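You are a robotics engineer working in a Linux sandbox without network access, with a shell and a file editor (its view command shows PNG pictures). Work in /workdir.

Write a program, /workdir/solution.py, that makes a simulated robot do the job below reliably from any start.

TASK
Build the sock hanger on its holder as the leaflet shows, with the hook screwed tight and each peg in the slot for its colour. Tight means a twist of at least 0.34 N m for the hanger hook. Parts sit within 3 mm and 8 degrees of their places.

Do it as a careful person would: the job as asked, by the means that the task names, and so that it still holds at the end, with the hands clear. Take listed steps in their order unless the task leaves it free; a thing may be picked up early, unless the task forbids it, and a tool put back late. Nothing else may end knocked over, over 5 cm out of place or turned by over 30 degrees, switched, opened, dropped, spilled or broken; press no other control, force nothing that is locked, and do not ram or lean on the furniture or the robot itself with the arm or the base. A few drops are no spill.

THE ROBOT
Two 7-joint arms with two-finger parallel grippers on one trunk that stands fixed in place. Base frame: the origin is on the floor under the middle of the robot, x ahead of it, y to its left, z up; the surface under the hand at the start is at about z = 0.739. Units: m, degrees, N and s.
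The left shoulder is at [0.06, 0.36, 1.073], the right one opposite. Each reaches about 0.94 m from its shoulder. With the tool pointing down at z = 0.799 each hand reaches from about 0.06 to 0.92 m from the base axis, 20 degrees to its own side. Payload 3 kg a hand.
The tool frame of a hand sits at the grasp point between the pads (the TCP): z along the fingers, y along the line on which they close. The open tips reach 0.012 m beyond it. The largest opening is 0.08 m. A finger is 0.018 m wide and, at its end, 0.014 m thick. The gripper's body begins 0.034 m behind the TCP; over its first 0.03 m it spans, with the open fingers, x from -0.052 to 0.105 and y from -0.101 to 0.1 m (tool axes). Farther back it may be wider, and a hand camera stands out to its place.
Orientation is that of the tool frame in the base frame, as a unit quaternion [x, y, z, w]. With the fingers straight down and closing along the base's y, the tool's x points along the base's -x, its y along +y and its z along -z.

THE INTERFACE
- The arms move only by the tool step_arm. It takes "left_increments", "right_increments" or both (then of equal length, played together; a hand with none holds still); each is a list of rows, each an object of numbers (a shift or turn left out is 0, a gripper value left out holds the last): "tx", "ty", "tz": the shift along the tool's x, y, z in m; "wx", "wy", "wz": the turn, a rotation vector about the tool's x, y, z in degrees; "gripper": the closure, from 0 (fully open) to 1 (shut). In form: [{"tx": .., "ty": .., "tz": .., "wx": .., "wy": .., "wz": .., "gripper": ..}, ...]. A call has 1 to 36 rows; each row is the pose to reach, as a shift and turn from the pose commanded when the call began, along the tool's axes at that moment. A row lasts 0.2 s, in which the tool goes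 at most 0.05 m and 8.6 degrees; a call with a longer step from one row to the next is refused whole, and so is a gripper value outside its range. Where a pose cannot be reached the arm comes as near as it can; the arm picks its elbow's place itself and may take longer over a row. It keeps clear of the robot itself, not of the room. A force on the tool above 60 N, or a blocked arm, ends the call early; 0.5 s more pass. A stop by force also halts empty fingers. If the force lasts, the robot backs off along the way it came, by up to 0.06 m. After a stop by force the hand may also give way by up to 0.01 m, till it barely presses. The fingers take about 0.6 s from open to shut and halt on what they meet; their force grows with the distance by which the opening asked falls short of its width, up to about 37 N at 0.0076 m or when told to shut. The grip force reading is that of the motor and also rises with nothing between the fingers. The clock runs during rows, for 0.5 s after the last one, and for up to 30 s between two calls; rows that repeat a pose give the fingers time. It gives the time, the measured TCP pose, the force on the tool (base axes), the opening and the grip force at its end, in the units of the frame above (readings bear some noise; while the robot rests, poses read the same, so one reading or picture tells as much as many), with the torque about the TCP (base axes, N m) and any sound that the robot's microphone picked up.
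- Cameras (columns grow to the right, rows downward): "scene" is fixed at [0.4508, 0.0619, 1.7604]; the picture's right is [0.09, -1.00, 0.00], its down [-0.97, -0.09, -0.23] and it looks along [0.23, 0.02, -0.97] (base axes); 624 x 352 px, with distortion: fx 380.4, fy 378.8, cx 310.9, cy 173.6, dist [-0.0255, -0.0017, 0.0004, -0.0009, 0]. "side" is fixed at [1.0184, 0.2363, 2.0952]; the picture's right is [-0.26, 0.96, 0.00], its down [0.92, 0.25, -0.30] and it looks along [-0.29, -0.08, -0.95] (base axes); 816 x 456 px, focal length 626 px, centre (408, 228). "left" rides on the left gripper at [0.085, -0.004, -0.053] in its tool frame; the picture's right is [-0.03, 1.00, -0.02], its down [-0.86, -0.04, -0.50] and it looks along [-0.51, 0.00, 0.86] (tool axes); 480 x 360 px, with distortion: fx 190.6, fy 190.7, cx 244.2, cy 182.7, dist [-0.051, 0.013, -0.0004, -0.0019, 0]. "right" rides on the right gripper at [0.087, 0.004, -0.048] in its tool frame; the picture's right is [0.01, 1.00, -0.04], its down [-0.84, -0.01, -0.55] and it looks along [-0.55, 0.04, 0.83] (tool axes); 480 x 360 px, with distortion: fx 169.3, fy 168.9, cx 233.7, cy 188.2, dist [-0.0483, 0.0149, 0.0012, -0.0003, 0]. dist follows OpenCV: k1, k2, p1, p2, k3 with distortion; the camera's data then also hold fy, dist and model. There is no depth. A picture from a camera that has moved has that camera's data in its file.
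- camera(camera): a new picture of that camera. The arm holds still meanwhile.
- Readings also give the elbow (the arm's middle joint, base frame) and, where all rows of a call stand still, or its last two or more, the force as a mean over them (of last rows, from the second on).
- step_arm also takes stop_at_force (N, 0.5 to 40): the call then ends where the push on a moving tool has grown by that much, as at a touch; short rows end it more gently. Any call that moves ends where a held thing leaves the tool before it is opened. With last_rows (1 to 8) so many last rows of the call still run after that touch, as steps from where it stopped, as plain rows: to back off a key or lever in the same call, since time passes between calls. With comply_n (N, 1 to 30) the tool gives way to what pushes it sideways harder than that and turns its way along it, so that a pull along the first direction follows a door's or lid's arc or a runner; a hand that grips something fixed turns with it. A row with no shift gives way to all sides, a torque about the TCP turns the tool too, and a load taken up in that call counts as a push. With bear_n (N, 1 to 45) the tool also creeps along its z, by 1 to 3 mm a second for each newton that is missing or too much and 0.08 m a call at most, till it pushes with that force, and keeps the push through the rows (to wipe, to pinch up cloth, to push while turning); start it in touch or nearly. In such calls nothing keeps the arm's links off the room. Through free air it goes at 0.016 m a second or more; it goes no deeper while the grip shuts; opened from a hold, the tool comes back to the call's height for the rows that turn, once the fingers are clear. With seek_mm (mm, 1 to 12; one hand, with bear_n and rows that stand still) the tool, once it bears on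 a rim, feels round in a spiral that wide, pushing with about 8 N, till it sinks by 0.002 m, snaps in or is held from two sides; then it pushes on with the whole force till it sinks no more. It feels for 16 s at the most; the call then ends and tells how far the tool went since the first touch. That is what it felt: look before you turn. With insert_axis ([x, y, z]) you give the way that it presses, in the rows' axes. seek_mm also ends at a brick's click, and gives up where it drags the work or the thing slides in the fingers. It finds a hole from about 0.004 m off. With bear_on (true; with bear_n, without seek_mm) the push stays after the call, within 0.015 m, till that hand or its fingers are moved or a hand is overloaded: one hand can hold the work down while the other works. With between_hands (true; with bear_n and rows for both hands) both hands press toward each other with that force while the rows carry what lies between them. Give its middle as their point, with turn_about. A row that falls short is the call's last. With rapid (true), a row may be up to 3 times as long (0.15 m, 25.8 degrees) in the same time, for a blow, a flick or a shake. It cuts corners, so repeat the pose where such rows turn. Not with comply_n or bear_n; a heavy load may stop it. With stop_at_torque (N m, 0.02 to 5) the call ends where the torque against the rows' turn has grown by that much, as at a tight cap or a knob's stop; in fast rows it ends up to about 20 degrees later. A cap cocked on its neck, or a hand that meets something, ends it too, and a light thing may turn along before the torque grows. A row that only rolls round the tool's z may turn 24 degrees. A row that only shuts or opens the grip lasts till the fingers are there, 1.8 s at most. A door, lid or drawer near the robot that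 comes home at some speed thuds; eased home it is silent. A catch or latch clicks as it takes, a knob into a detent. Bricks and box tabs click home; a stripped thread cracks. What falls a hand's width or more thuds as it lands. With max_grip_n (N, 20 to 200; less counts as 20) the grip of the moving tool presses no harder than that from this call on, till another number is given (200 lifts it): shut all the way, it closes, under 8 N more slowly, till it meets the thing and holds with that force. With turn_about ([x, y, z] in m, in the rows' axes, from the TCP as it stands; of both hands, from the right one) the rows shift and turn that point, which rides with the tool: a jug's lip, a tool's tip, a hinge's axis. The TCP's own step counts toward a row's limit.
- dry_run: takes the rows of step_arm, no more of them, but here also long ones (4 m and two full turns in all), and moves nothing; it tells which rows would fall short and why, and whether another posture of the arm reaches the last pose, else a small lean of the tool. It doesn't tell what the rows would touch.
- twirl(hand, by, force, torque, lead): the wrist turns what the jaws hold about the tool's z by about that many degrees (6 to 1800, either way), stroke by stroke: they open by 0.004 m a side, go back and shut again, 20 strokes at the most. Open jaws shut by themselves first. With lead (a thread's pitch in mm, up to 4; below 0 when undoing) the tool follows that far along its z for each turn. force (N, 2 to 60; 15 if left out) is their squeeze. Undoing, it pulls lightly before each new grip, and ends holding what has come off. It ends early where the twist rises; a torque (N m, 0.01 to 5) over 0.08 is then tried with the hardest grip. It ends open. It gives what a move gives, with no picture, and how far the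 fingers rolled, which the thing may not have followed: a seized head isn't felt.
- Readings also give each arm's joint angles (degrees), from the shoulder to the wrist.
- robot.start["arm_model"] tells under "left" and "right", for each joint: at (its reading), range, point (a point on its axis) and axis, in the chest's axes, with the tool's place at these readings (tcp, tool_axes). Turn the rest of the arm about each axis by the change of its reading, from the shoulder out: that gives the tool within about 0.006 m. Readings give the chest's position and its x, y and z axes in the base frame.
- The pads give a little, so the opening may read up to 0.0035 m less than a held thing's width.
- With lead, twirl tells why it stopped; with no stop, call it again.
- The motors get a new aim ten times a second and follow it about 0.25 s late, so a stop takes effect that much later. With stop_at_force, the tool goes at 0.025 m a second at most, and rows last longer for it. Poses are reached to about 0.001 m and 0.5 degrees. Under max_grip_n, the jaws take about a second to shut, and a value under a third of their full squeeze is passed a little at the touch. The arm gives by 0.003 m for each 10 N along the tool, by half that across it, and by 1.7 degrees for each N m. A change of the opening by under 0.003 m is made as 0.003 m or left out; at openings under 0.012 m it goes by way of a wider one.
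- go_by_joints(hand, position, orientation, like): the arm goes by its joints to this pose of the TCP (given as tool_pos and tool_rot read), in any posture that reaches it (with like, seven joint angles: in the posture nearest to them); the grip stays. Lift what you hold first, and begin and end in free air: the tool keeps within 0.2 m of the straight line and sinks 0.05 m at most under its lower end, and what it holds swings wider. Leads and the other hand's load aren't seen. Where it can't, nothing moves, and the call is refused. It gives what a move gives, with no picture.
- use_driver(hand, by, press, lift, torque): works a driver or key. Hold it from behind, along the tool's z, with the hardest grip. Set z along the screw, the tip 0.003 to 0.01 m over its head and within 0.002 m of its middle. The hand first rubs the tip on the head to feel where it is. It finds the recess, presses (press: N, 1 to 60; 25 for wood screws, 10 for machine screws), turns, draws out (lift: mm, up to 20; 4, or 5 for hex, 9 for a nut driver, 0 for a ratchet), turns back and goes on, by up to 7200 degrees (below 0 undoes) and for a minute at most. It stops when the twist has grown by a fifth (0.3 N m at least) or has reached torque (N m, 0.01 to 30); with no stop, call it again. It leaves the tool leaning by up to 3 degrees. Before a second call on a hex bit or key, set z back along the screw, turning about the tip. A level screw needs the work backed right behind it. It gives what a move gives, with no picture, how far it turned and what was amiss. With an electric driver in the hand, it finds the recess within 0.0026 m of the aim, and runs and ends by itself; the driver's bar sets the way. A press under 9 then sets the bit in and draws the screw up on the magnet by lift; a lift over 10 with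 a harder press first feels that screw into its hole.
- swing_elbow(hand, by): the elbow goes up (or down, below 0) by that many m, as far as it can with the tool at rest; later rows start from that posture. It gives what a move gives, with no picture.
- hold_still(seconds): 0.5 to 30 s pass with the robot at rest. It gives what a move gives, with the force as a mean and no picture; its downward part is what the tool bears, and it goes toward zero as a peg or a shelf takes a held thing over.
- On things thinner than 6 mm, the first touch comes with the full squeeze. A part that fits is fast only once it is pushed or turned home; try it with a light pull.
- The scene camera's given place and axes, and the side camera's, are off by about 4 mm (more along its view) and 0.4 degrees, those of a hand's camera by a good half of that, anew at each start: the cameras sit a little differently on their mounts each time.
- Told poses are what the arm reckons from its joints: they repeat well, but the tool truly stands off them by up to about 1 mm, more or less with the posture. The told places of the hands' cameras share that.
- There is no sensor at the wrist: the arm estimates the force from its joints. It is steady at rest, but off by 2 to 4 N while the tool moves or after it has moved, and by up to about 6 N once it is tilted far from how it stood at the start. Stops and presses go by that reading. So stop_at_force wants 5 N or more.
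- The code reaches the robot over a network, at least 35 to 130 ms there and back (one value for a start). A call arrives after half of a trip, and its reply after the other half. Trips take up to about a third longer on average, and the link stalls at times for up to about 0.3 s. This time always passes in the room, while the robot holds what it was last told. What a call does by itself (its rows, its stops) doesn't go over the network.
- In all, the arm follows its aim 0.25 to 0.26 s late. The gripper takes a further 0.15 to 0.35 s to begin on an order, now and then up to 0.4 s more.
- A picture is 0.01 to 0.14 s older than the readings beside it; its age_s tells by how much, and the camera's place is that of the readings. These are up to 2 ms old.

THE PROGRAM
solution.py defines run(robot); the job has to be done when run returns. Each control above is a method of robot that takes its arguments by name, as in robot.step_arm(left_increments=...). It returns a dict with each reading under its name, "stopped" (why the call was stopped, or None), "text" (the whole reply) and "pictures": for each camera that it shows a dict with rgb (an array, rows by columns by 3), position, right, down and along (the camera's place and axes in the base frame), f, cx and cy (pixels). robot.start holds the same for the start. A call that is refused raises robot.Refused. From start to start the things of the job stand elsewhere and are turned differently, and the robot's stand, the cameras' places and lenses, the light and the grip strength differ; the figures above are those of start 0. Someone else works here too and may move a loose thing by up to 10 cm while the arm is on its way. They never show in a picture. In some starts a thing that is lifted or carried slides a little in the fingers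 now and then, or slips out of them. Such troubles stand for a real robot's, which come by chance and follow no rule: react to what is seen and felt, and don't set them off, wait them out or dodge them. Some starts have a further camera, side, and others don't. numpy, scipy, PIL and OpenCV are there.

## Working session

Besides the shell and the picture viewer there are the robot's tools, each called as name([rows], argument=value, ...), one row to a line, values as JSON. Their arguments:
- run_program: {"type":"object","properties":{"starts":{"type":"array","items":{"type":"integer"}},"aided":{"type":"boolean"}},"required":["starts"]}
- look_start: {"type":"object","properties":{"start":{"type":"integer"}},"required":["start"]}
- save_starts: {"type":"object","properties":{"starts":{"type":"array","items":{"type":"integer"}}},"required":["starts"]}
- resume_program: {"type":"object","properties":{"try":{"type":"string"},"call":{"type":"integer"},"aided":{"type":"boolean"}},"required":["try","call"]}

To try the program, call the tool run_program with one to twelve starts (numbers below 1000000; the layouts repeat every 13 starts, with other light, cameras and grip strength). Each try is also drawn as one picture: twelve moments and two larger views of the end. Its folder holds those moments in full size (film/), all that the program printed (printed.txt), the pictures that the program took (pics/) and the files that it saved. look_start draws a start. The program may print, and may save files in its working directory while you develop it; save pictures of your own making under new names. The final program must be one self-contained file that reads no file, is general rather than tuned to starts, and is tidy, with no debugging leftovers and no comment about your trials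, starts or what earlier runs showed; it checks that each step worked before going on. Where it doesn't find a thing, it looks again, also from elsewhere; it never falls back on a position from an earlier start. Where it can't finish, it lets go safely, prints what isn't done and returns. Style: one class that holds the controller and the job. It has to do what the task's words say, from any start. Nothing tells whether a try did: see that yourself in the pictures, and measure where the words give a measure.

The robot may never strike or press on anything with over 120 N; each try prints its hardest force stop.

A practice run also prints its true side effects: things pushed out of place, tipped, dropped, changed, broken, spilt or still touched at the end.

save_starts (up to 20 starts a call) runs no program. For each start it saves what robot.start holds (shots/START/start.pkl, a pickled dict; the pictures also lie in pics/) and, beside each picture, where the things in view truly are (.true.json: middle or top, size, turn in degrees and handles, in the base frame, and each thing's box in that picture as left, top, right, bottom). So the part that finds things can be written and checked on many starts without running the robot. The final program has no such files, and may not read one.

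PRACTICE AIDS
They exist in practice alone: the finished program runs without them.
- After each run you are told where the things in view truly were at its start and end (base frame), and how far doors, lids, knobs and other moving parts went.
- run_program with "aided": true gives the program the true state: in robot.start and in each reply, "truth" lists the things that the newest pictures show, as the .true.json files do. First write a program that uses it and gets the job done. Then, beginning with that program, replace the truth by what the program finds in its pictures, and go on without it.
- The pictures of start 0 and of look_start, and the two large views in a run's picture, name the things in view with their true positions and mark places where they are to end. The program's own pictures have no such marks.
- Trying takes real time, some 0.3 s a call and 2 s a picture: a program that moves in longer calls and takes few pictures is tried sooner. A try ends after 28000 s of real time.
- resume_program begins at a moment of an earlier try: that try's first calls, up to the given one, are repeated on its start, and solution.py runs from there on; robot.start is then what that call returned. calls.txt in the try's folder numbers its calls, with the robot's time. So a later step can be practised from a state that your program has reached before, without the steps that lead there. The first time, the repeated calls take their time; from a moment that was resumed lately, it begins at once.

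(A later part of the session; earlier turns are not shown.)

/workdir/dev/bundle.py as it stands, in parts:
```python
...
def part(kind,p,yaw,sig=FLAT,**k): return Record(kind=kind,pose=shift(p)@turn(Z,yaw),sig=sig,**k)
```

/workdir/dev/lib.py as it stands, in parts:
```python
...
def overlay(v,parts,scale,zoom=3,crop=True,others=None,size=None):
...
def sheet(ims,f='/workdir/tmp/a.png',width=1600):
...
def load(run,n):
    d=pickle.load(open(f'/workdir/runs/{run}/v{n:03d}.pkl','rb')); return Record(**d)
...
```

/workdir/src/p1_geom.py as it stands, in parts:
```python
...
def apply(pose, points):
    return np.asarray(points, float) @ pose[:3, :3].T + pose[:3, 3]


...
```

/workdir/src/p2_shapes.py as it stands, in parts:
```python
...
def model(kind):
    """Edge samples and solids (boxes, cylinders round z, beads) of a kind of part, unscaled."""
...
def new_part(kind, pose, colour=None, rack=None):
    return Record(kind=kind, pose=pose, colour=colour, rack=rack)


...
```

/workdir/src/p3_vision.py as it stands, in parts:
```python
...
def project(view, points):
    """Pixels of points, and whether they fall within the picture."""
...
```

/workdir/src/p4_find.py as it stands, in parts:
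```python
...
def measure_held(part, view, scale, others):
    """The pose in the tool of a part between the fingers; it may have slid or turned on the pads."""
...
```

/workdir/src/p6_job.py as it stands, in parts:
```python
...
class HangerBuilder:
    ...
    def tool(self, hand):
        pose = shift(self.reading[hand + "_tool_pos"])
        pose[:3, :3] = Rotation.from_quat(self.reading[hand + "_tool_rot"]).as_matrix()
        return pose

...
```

```bash
cd /workdir; dev/lg 012_start0 "sits" 400 140 | grep -v "shows_colour\|=reach_for T\|carry_out\|^ pick\|^ next_move" | sed 's/ q \[[^]]*\]//' | head -90
```

```text
sits hook/teal(703.1 100.5 827.2|y-146.4 t0.4) hook [view0]
 fit hook 1 share 0.68 n146 d [0.2 0.7 1.8] [-0. 0. 3.] (703.6 100.6 828.4|y-143.4 t0.0) 
=sits True 
square_up
 look_at [0.7034 0.1002 0.8184] 0.24
 #2 l 19r g80 [668. 100.1 975.8] F [1.4, -1.2, 0.6] Tz 0.02 w79.9/0 t442 
 PIC 1 left
 fit holder 1 share 0.73 n154 d [ 0.4 0.1 -0. ] [ 0. -0. -0.] (703.7 100.2 738.4|y49.9 t0.0) 
 fit arm 1 share 0.61 n103 d [-1.1 2. -0. ] [-0. 0. 1.4] (756.3 161.3 804.4|y49.0 t0.0) TRUE d[-0.3 0.7 1.5] y51.0 t0
 fit arm 1 share 0.93 n171 d [2.2 1.1 0. ] [ 0. -0. -0.6] (644.0 154.2 804.4|y138.0 t0.0) TRUE d[-0. -0.2 1.5] y138.0 t0
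 fit arm 1 share 0.60 n110 d [-0.6 1.2 0. ] [-0. -0. 0.2] (648.8 40.9 804.4|y-132.0 t0.0) TRUE d[-0.8 1.1 1.5] y-134.0 t0
 fit arm 1 share 0.64 n108 d [0.7 1.7 0. ] [-0. -0. -1.9] (765.0 47.5 804.4|y-43.6 t0.0) TRUE d[2. 1.5 1.5] y-38.0 t0
 #4 l 15r [ 550.5 660.5 1059.4] F [0.8, -1.8, 1.7] Tz 0.08 w79.9/0 t446 
 #5 r 18r [615.6 -2.3 875.8] F [-0.3, -1.7, -0.1] Tz 0.08 w79.9/0 t450 
 reach_for right (617.0 -2.7 825.6|y-130.1 t180.0) 0.05
 #6 r 1r g50 [615.7 -2.6 876. ] F [-0.4, -1.7, 0.0] Tz 0.08 w49.9/0 t452 
 #7 r 1r [616.8 -2.6 866.2] F [-0.4, -2.0, -2.2] Tz 0.13 w49.9/0 t452 
 #8 r 9r {'saf': 9} [616.2 -2. 826. ] F [-0.7, -1.4, 0.2] Tz 0.13 w49.9/0 t455 
 #9 r 1r g20 [616.3 -2.9 826.1] F [-0.8, -1.7, 0.0] Tz 0.17 w20.4/18 t456 
 #10 r 1r g40 [616.3 -2.9 826.1] F [-0.8, -1.6, -0.1] Tz 0.15 w40.3/0 t458 
 #11 r 3r [616.5 -2.8 876.1] F [0.2, -3.1, -1.8] Tz 0.1 w40.3/0 t459 
 look_at [0.7034 0.1002 0.8184] 0.24
 #12 r 18r [ 549.8 -659.3 1061.3] F [-0.4, -2.3, -0.7] Tz 0.17 w40.3/0 t463 
 #13 l 15r g80 [668.3 99.6 975.8] F [-0.1, -0.7, -0.2] Tz 0.04 w79.9/0 t467 
 PIC 2 left
 fit holder 1 share 0.64 n136 d [ 0.1 -0. -0. ] [-0. 0. -0.] (703.5 100.1 738.4|y49.9 t0.0) 
 fit arm 1 share 0.50 n86 d [-0.8 -0.2 -0. ] [-0. 0. -1.3] (755.5 161.1 804.4|y47.7 t0.0) TRUE d[-3.5 4.9 1.5] y55.0 t0
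 fit arm 1 share 0.31 n56 d [-0.3 -0.4 0. ] [ 0. -0. -1.3] (643.8 153.8 804.4|y136.7 t0.0) TRUE d[-2.8 -3.8 1.5] y142.0 t0
 fit arm 1 share 0.46 n84 d [ 1.3 -1.1 0. ] [ 0. -0. -2.5] (650.0 39.8 804.4|y-134.5 t0.0) TRUE d[ 2. -0.8 1.5] y-130.0 t0
 fit arm 1 share 0.54 n92 d [ 0.3 0.8 -0. ] [ 0. 0. -1.2] (765.3 48.3 804.4|y-44.8 t0.0) TRUE d[4.7 5.7 1.5] y-35.0 t0
 #15 l 15r [ 550. 660.8 1059.6] F [1.8, 0.1, 0.1] Tz -0.03 w79.9/0 t471 
 #16 r 18r [616.9 -2.5 875.7] F [-1.1, -0.8, 0.2] Tz 0.12 w40.3/0 t475 
 reach_for right (616.7 -2.8 825.6|y-130.1 t180.0) 0.05
 #17 r 1r g50 [617.3 -2.6 874.8] F [-1.0, -1.2, -0.7] Tz 0.17 w50.4/0 t476 
 #18 r 1r [617.5 -2.3 865.4] F [-0.4, -2.5, -0.6] Tz 0.08 w50.4/0 t477 
 #19 r 8r {'saf': 9} [617.1 -3.2 825.5] F [-1.0, -2.1, 0.5] Tz 0.42 w50.4/0 t479 
 #20 r 1r g20 [617.2 -3.3 825.6] F [-0.8, -2.2, 0.4] Tz 0.4 w20.4/19 t480 
 #21 r 1r g40 [617.2 -3.4 825.6] F [-0.8, -2.1, 0.3] Tz 0.41 w40.3/0 t481 
 #22 r 3r [617. -3.1 875. ] F [0.1, -1.8, -1.7] Tz 0.11 w40.3/0 t482 
 look_at [0.7034 0.1002 0.8184] 0.24
 #23 r 18r [ 549.6 -660.8 1059.4] F [-1.1, -2.1, 0.6] Tz 0.19 w40.3/0 t487 
 #24 l 15r g80 [669. 99.6 975.1] F [1.3, -1.1, -0.5] Tz 0.05 w79.9/0 t490 
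 PIC 3 left
 fit holder 1 share 0.64 n135 d [ 0.2 0.1 -0. ] [ 0. 0. -0.1] (703.6 100.2 738.4|y49.8 t0.0) 
 fit arm 1 share 0.46 n78 d [-1.1 -0. -0. ] [-0. -0. -0.9] (755.2 161.3 804.4|y48.1 t0.0) TRUE d[-4.2 4.7 1.5] y55.0 t0
 fit arm 1 share 0.30 n54 d [-0.3 -0.4 0. ] [-0. 0. -1.5] (643.8 153.8 804.4|y136.5 t0.0) TRUE d[-2.8 -3.8 1.5] y142.0 t0
 fit arm 1 share 0.42 n76 d [ 1. -1. 0.] [ 0. -0. -2.6] (649.8 40.0 804.4|y-134.5 t0.0) TRUE d[ 3.2 -2. 1.5] y-130.0 t0
 fit arm 1 share 0.50 n84 d [ 0.4 1. -0. ] [ 0. 0. -0.9] (765.4 48.6 804.4|y-44.5 t0.0) TRUE d[4.6 5.4 1.5] y-34.0 t0
 #26 l 15r [ 550.2 660.9 1059.7] F [1.6, -0.3, 0.3] Tz -0.1 w79.9/0 t494 
 #27 r 18r [616.7 -3.4 873.9] F [0.0, 0.1, -1.3] Tz 0.18 w40.3/0 t498 
 reach_for right (616.7 -2.6 825.6|y-130.2 t180.0) 0.05
 #28 r 1r g50 [616.2 -2.5 874.1] F [-0.8, 2.0, -1.0] Tz 0.2 w50.4/0 t500 
 #29 r 1r [616.2 -2.8 865.3] F [-0.1, -0.2, -0.8] Tz 0.18 w50.4/0 t500 
 #30 r 8r {'saf': 9} [616.4 -2.4 825.5] F [-1.5, -1.9, -0.1] Tz 0.29 w50.4/0 t502 
 #31 r 1r g20 [616.4 -2.3 825.6] F [-1.7, -1.7, 0.0] Tz 0.32 w20.4/19 t504 
 #32 r 1r g40 [616.4 -2.3 825.6] F [-1.6, -2.0, -0.1] Tz 0.33 w40.3/0 t505 
 #33 r 3r [616.3 -2.7 875.4] F [0.6, -1.4, 0.0] Tz -0.13 w40.3/0 t506 
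 look_at [0.7034 0.1002 0.8184] 0.24
 #34 r 18r [ 548.9 -659.2 1062.1] F [-0.2, -1.6, -1.5] Tz 0.15 w40.3/0 t510 
 #35 l 15r g80 [669.4 102.3 975.5] F [1.4, 0.3, 0.2] Tz 0.09 w79.9/0 t515 
 PIC 4 left
 fit holder 1 share 0.70 n147 d [ 0.1 -0.2 -0. ] [ 0. -0. 0.1] (703.4 100.0 738.4|y50.0 t0.0) 
 fit arm 1 share 0.44 n75 d [-0.7 0.2 -0. ] [-0. -0. -1.4] (755.6 161.6 804.4|y47.6 t0.0) TRUE d[-3.6 4.4 1.5] y55.0 t0
 fit arm 1 share 0.34 n64 d [-0.7 -0.2 0. ] [ 0. -0. -1.1] (643.3 154.0 804.4|y136.9 t0.0) TRUE d[-2.3 -3. 1.5] y142.0 t0
 fit arm 1 share 0.53 n98 d [ 1.8 -1.6 0. ] [-0. 0. -1.] (650.6 39.3 804.4|y-133.0 t0.0) TRUE d[ 1.4 -0.3 1.5] y-131.0 t0
 fit arm 1 share 0.55 n93 d [-0. 1.2 0. ] [ 0. 0. -0.9] (764.9 48.8 804.4|y-44.5 t0.0) TRUE d[5.1 5.2 1.5] y-35.0 t0
 #37 l 15r [ 549.7 659.1 1059.6] F [0.1, -1.1, 0.4] Tz 0.03 w79.9/0 t520 
 #38 r 18r [617.6 -3.4 874.8] F [-1.3, -3.1, -0.9] Tz -0.06 w40.3/0 t524 
 reach_for right (616.9 -3.1 825.6|y-130.0 t180.0) 0.05
 #39 r 1r g50 [617.7 -3.3 875.3] F [-0.3, -2.0, -1.0] Tz -0.11 w50.4/0 t525 
 #40 r 1r [617.6 -3.1 865.9] F [1.1, -1.5, -0.5] Tz -0.09 w50.4/0 t526 
 #41 r 9r {'saf': 9} [616.7 -2.8 825.4] F [-0.3, -2.2, -0.1] Tz 0.27 w50.4/0 t528 
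 #42 r 1r g20 [616.6 -2.8 825.3] F [-0.1, -2.4, -0.1] Tz 0.26 w20.4/19 t530 
 #43 r 1r g40 [616.6 -2.8 825.3] F [-0.2, -2.2, -0.1] Tz 0.27 w40.3/0 t531 
 #44 r 3r [617.2 -3. 875.9] F [0.7, -2.1, -1.1] Tz 0.17 w40.3/0 t532 
 look_at [0.7034 0.1002 0.8184] 0.24
 #45 r 18r [ 552.1 -659.9 1060.8] F [1.9, -1.9, -1.0] Tz 0.13 w40.3/0 t536 
 #46 l 15r g80 [669.2 101.3 975. ] F [0.3, -0.5, 0.8] Tz 0.2 w79.9/0 t540 
 PIC 5 left
 fit holder 1 share 0.66 n140 d [ 0.2 -0.3 -0. ] [0. 0. 0.] (703.6 99.9 738.4|y49.9 t0.0) 
 fit arm 1 share 0.47 n80 d [-0.5 0.1 -0. ] [-0. -0. -1.3] (755.9 161.4 804.4|y47.7 t0.0) TRUE d[-3.9 4.6 1.5] y55.0 t0
 fit arm 1 share 0.37 n68 d [-0.4 -0.4 0. ] [ 0. -0. -1.1] (643.6 153.8 804.4|y137.0 t0.0) TRUE d[-2.6 -3.8 1.5] y142.0 t0
 fit arm 1 share 0.48 n87 d [ 1.4 -1. 0. ] [ 0. 0. -2.4] (650.1 39.9 804.4|y-134.4 t0.0) TRUE d[ 2.9 -0.9 1.5] y-130.0 t0
 fit arm 1 share 0.59 n100 d [ 1. 0.3 -0. ] [ 0. 0. -1.1] (765.9 49.1 804.4|y-45.6 t0.0) TRUE d[4.1 4.9 1.5] y-35.0 t0
=square_up False cpu3.4
do_step [4]
 =next_move move[6.0 left peg/yellow(644.1 -86.9 815.7|y95.1 t0.0) grip(0.0 0.0 13.2|y-45.0 t180.0) end(747.8 62.8 826.6|y139.9 t0.0) final=
 #48 l 19r g80 [644.6 -86.3 887.6] F [0.3, -0.5, 2.1] Tz 0.03 w79.9/0 t546 
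 PIC 6 left
 fit rack 7 share 0.90 n281 d [ 0.4 0.1 -0. ] [ 0. -0. -0.1] (625.9 -131.7 738.4|y95.0 t0.0) 
```

```bash
cd /workdir; cat > dev/lg <<'E'
#!/bin/bash
# lg RUN FROM_PATTERN NLINES [WIDTH]
sed -n "/$2/,\$p" runs/$1/log.txt | sed 's/{"[a-z]* joints allow[^}]*}//; s/  */ /g; s/stop_at_force/saf/; s/ q \[[^]]*\]//; s/stopped in row \([0-9]*\) ([a-z]* hand): the force on the tool changed.*/r\1 force/' | grep -v "=travel True\|^ *travel\|=look_at\|^ *plan \|^ *confirm \|=confirm True\|^ *aim \|^ *let_go\|^ *insert \|^ *shows_colour\|=shows_colour T\|=reach_for T\|carry_out\|^ *pick \|^ *next_move\|=pick T\|^ *reach_for\|^ *press \|^ *sits " | cut -c1-${4:-150} | head -${3:-60}
E
dev/lg 012_start0 "^do_step" 400 | grep -v " g80\| g27" | head -120
```

```text
do_step [4]
 =next_move move[6.0 left peg/yellow(644.1 -86.9 815.7|y95.1 t0.0) grip(0.0 0.0 13.2|y-45.0 t180.0) end(747.8 62.8 826.6|y139.9 t0.0) final=yellow peg
 PIC 6 left
 fit rack 7 share 0.90 n281 d [ 0.4 0.1 -0. ] [ 0. -0. -0.1] (625.9 -131.7 738.4|y95.0 t0.0) 
 #51 l 1r [644.7 -87.7 868.9] F [1.4, -0.1, 2.0] Tz 0.02 w27.1/0 t550 
 #52 l 9r {'saf': 9} [645.4 -87.1 828.3] F [0.4, -1.1, -0.4] Tz 0.01 w27.1/0 t552 
 #53 l 1r g0 [645.3 -87.2 828.3] F [0.6, -1.2, 0.1] Tz 0.02 w17.3/37 t553 
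 #54 l 8r [644.6 -86.6 913.9] F [0.3, 0.2, 0.7] Tz 0.01 w17.3/37 t555 
 #55 l 10r [748.7 62.9 918.9] F [1.7, -0.6, 0.9] Tz 0.09 w17.3/37 t558 
 PIC 7 left
 fit peg 1 share 0.83 n55 d [-0.1 -0.3 0.2] [-1.6 -0.1 0. ] (748.6 62.5 905.9|y140.0 t1.9) TRUE d[0.5 0.5 0.8] y-41.0 t0
 fit arm 1 share 0.43 n79 d [ 0.1 -0. 0. ] [-0. -0. -0.2] (766.0 49.0 804.4|y-45.8 t0.0) TRUE d[4. 5. 1.5] y-35.0 t0
 #57 l 2r [750.2 64.8 918.4] F [1.1, -0.8, 0.8] Tz 0.05 w17.3/37 t559 
 =aim (750.5 65.1 839.6|y94.9 t178.4) 
 #58 l 16r {'saf': 7} [751.1 64.8 869.8] F [0.3, -0.9, 1.4] Tz 0.11 w17.3/37 t562 STOP r12 force
 =press 0.03021 
 feel_in left
 #59 l 3r {'bear_n': 10, 'seek_mm': 4, 'insert_axis': [-0.022840322708044074, 0.004707242134016436, 0.9997280437849542]} [745.8 62.6 862.7] F [0.1, -2
 #60 l 1r [745.8 62.6 862.7] F [-0.1, -1.5, 1.1] Tz 0.11 w17.3/37 t571 
 #61 l 4r {'saf': 15} [747. 62.5 852.4] F [0.7, 0.4, 12.8] Tz 0.15 w17.3/37 t573 
 #62 l 11r {'saf': 15} [747.5 62.9 840.7] F [3.5, 0.5, 1.6] Tz 0.1 w17.3/38 t576 STOP r11 force
 =press 0.001113 
 =insert True 
 #64 l 4r [745.2 62.1 885.1] F [2.1, -1.5, 0.8] Tz -0.03 w27.4/0 t578 
 PIC 8 left
 fit peg 1 share 0.26 n18 d [-0. 0. -0.8] [ 0. 0. -0.5] (750.2 65.2 825.8|y-46.1 t0.0) TRUE d[-2.2 -2.2 2.9] y-41.0 t1
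 =sits False 
 search peg/yellow(750.3 65.1 826.6|y-45.6 t0.0)
 look_at [0.7503 0.0651 0.7384] 0.3 -50
 PIC 9 left
 look_at [0.7503 0.0651 0.7384] 0.3 50
 #68 l 15r [ 552.6 660.9 1060.4] F [0.8, -0.9, 2.0] Tz 0.1 w79.7/0 t584 
 PIC 10 right
 overview 0
 PIC 11 right
 PIC 12 right
 #75 r 17r [ 549.9 -659.2 1060.7] F [-1.1, -1.9, -0.3] Tz 0.18 w79.9/0 t600 
 PIC 13 left
 PIC 14 left
 PIC 15 left
 =overview [view11,view12,view13,view14,view15] 
 =search None cpu4.5
 =next_move move[5.2 right peg/yellow(811.7 -139.4 815.7|y96.9 t0.0) grip(0.0 0.0 13.2|y150.0 t180.0) end(659.0 137.5 826.6|y139.9 t0.0) final=yellow 
 #82 l 17r [ 551.5 658.8 1059.6] F [1.0, -0.5, 2.0] Tz 0.06 w79.7/0 t615 
 PIC 16 right
 fit rack 7 share 0.96 n306 d [ 1.3 -0.9 -0. ] [ 0. -0. 0.1] (830.2 -94.8 738.4|y97.0 t0.0) 
 #86 r 1r [ 813.8 -139.2 870.2] F [-0.8, -0.5, 0.5] Tz 0.05 w27.4/0 t623 
 #87 r 9r {'saf': 9} [ 813.4 -139.7 828.3] F [2.4, -1.7, 0.4] Tz 0.19 w27.4/0 t625 
 #88 r 1r g0 [ 813.4 -139.7 828.3] F [2.5, -1.5, 0.7] Tz 0.19 w17.5/37 t626 
 #89 r 8r [ 813.1 -140.4 914.1] F [-0.9, -3.4, -0.2] Tz 0.09 w17.5/37 t629 
 #90 r 15r [659. 138. 917.9] F [0.8, 0.2, -1.6] Tz 0.3 w17.5/38 t632 
 PIC 17 right
 fit peg 1 share 0.76 n51 d [0.2 0.3 0.8] [ 0.9 0.3 -0. ] (659.2 138.3 905.5|y139.5 t0.9) TRUE d[ 1. -0.8 1.2] y139.0 t0
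 fit arm 1 share 0.90 n149 d [-0.5 0.6 0. ] [0. 0. 0.1] (643.5 154.9 804.4|y138.1 t0.0) TRUE d[ 0.5 -0.9 1.5] y138.0 t0
 #92 r 2r [660.7 140.1 917.6] F [1.0, -0.6, -1.8] Tz 0.38 w17.5/37 t633 
 =aim (660.0 139.8 839.0|y-70.1 t179.1) 
 #93 r 16r {'saf': 7} [660.1 140.2 865.4] F [-0.9, -2.3, -1.1] Tz 0.23 w17.5/37 t636 STOP r13 force
 =press 0.0264 
 feel_in right
 #94 r 3r {'bear_n': 10, 'seek_mm': 4, 'insert_axis': [-0.020474977082860637, 0.002141265545917739, 0.9997880726910701]} [657.4 135.7 861.4] F [4.6, -
 #95 r 1r [657.3 135.8 861.4] F [5.7, -4.4, 4.1] Tz 0.16 w17.5/37 t654 
 #96 r 4r {'saf': 15} [657.4 136.3 850. ] F [3.8, -7.7, 15.0] Tz 0.16 w17.5/38 t656 
 #97 r 10r {'saf': 15} [657.8 136.1 840.5] F [1.3, -0.8, 0.4] Tz 0.27 w17.5/37 t658 STOP r10 force
 =press 0.001499 
 =insert True 
 #99 r 4r [658.4 136.4 885.8] F [-0.4, -2.0, -1.8] Tz 0.13 w27.6/0 t661 
 PIC 18 right
 fit peg 1 share 0.32 n24 d [-0.2 -0.1 -0.6] [ 0. -0. 0.2] (660.5 139.1 825.9|y138.3 t0.0) TRUE d[-2.5 -2.1 2.7] y141.0 t0
 =sits False 
 search peg/yellow(660.7 139.2 826.6|y138.0 t0.0)
 look_at [0.6607 0.1392 0.7384] 0.3 -50
 #101 r 20r [ 564.8 -545.9 1040. ] F [0.0, -1.9, -0.5] Tz 0.06 w27.6/0 t666 
 #102 r 3r [ 549.3 -659.4 1059.6] F [0.8, -1.7, -0.1] Tz 0.1 w27.6/0 t667 
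 PIC 19 left
 look_at [0.6607 0.1392 0.7384] 0.3 50
 #105 l 13r [ 550.4 659.5 1059.1] F [0.6, -0.9, 0.5] Tz 0.05 w79.7/0 t675 
 PIC 20 right
 overview 0
 PIC 21 right
 PIC 22 right
 #112 r 17r [ 551.3 -658.8 1058.5] F [0.8, -1.3, 0.3] Tz -0.07 w79.9/0 t692 
 PIC 23 left
 PIC 24 left
 PIC 25 left
 =overview [view21,view22,view23,view24,view25] 
 =search None cpu4.2
 =next_move move[3.7 right peg/yellow(652.1 -172.6 815.7|y95.0 t0.0) grip(0.0 0.0 13.2|y150.0 t180.0) end(659.0 137.5 826.6|y139.9 t0.0) final=yellow 
 #119 l 17r [ 552. 659.5 1058.9] F [2.0, 0.0, 0.2] Tz -0.08 w79.7/0 t706 
 PIC 26 right
 fit rack 6 share 0.95 n282 d [-0.3 -1. -0. ] [ 0. -0. -0.2] (625.6 -132.7 738.4|y94.8 t0.0) 
 #123 r 1r [ 651.9 -174. 869.2] F [0.3, -1.0, -0.9] Tz 0.17 w27.1/0 t712 
 #124 r 9r {'saf': 9} [ 651.7 -173.6 828.3] F [0.7, -2.0, 1.0] Tz 0.12 w27.1/0 t715 
 #125 r 1r g0 [ 651.8 -173.6 828.4] F [0.9, -1.5, 1.2] Tz 0.2 w17.5/37 t716 
 #126 r 8r [ 651.7 -173.8 913.3] F [-0.4, -0.9, -0.7] Tz 0.05 w17.5/37 t718 
 #127 r 12r [659.1 137.7 923. ] F [-0.5, -3.2, 5.8] Tz 0.26 w17.5/37 t721 
 PIC 27 right
 fit peg 1 share 0.85 n57 d [-0. 0.6 -0.1] [2. 0.7 0. ] (659.1 138.3 909.7|y140.0 t2.1) TRUE d[ 1.2 -1.4 0.9] y140.0 t0
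 fit arm 1 share 0.51 n84 d [-0.4 -0.3 0. ] [ 0. 0. -1.6] (643.6 153.9 804.4|y136.4 t0.0) TRUE d[-2.6 -3.9 1.5] y142.0 t0
 #129 r 2r [659. 139.9 923. ] F [-1.7, -1.4, 8.5] Tz 0.26 w17.5/37 t722 
 =aim (659.7 138.3 839.9|y-70.1 t177.9) 
 #130 r 16r {'saf': 7} [659.3 139.1 923.1] F [-0.4, -1.2, 0.6] Tz 0.08 w17.5/37 t723 STOP r3 force
 =press 0.08324 
 feel_in right
 #131 r 3r {'bear_n': 10, 'seek_mm': 4, 'insert_axis': [-0.029314239415273818, 0.0034147662163930776, 0.9995644125013644]} [659. 139.5 923.1] F [-0.8,
 #132 r 1r [658.9 139.8 923. ] F [0.5, -2.6, 3.0] Tz 0.02 w17.5/38 t741 
 #133 r 16r {'saf': 15} [659.3 139.9 923. ] F [1.0, -2.1, 0.4] Tz 0.15 w17.5/36 t742 STOP r4 force
 =press 0.08314 
 feel_in right
 #134 r 3r {'bear_n': 10, 'seek_mm': 4, 'insert_axis': [-0.035372297630219963, 0.0052610695842415815, 0.9993603562815513]} [658.6 140.3 922.9] F [0.5,
 #135 r 1r [658.4 140. 923. ] F [1.2, 0.2, 4.3] Tz 0.18 w17.5/37 t760 
 #136 r 16r {'saf': 15} [658.2 140.3 923. ] F [0.7, -1.0, 0.7] Tz 0.02 w17.5/37 t761 STOP r4 force
 =press 0.08314 
 =insert False 
 #138 r 4r [658.5 140. 967.7] F [0.6, -1.5, -1.6] Tz 0.0 w27.6/0 t764 
 search peg/yellow(658.4 140.5 909.7|y140.1 t0.2)
 look_at [0.6584 0.1405 0.7384] 0.3 -50
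 #139 r 20r [ 554. -619.9 1058.4] F [-0.2, -0.9, -1.0] Tz 0.13 w27.6/0 t769 
 #140 r 1r [ 548.7 -659.7 1061.5] F [-0.1, -1.3, -1.8] Tz 0.16 w27.6/0 t770 
 PIC 28 left
 look_at [0.6584 0.1405 0.7384] 0.3 50
```

```bash
cd /workdir; cat > dev/c1.py <<'E'
from lib import *
ims=[]
for a in sys.argv[3:]:
    d=load(sys.argv[1],int(a)); l=d.state['load']; v=d.view
    p=new_part(l.part.kind,v.tool@measure_held(l.part,v,d.scale,[q for q in d.parts if q is not l.part]))
    px=project(v,apply(p.pose,d.scale*model(p.kind).corners))[0]; lo=np.maximum(px.min(0)-25,0).astype(int); hi=(px.max(0)+25).astype(int); z=int(sys.argv[2])
    for P in ([],[p]):
        im=overlay(v,P,d.scale,z,crop=False)[::-1,::-1]
        ims.append(im[z*lo[1]:z*hi[1],z*lo[0]:z*hi[0]][::-1,::-1])
sheet(ims)
E
rm -f tmp/a.png; python dev/c1.py 012_start0 5 7 17
```

```text
(no output)
```

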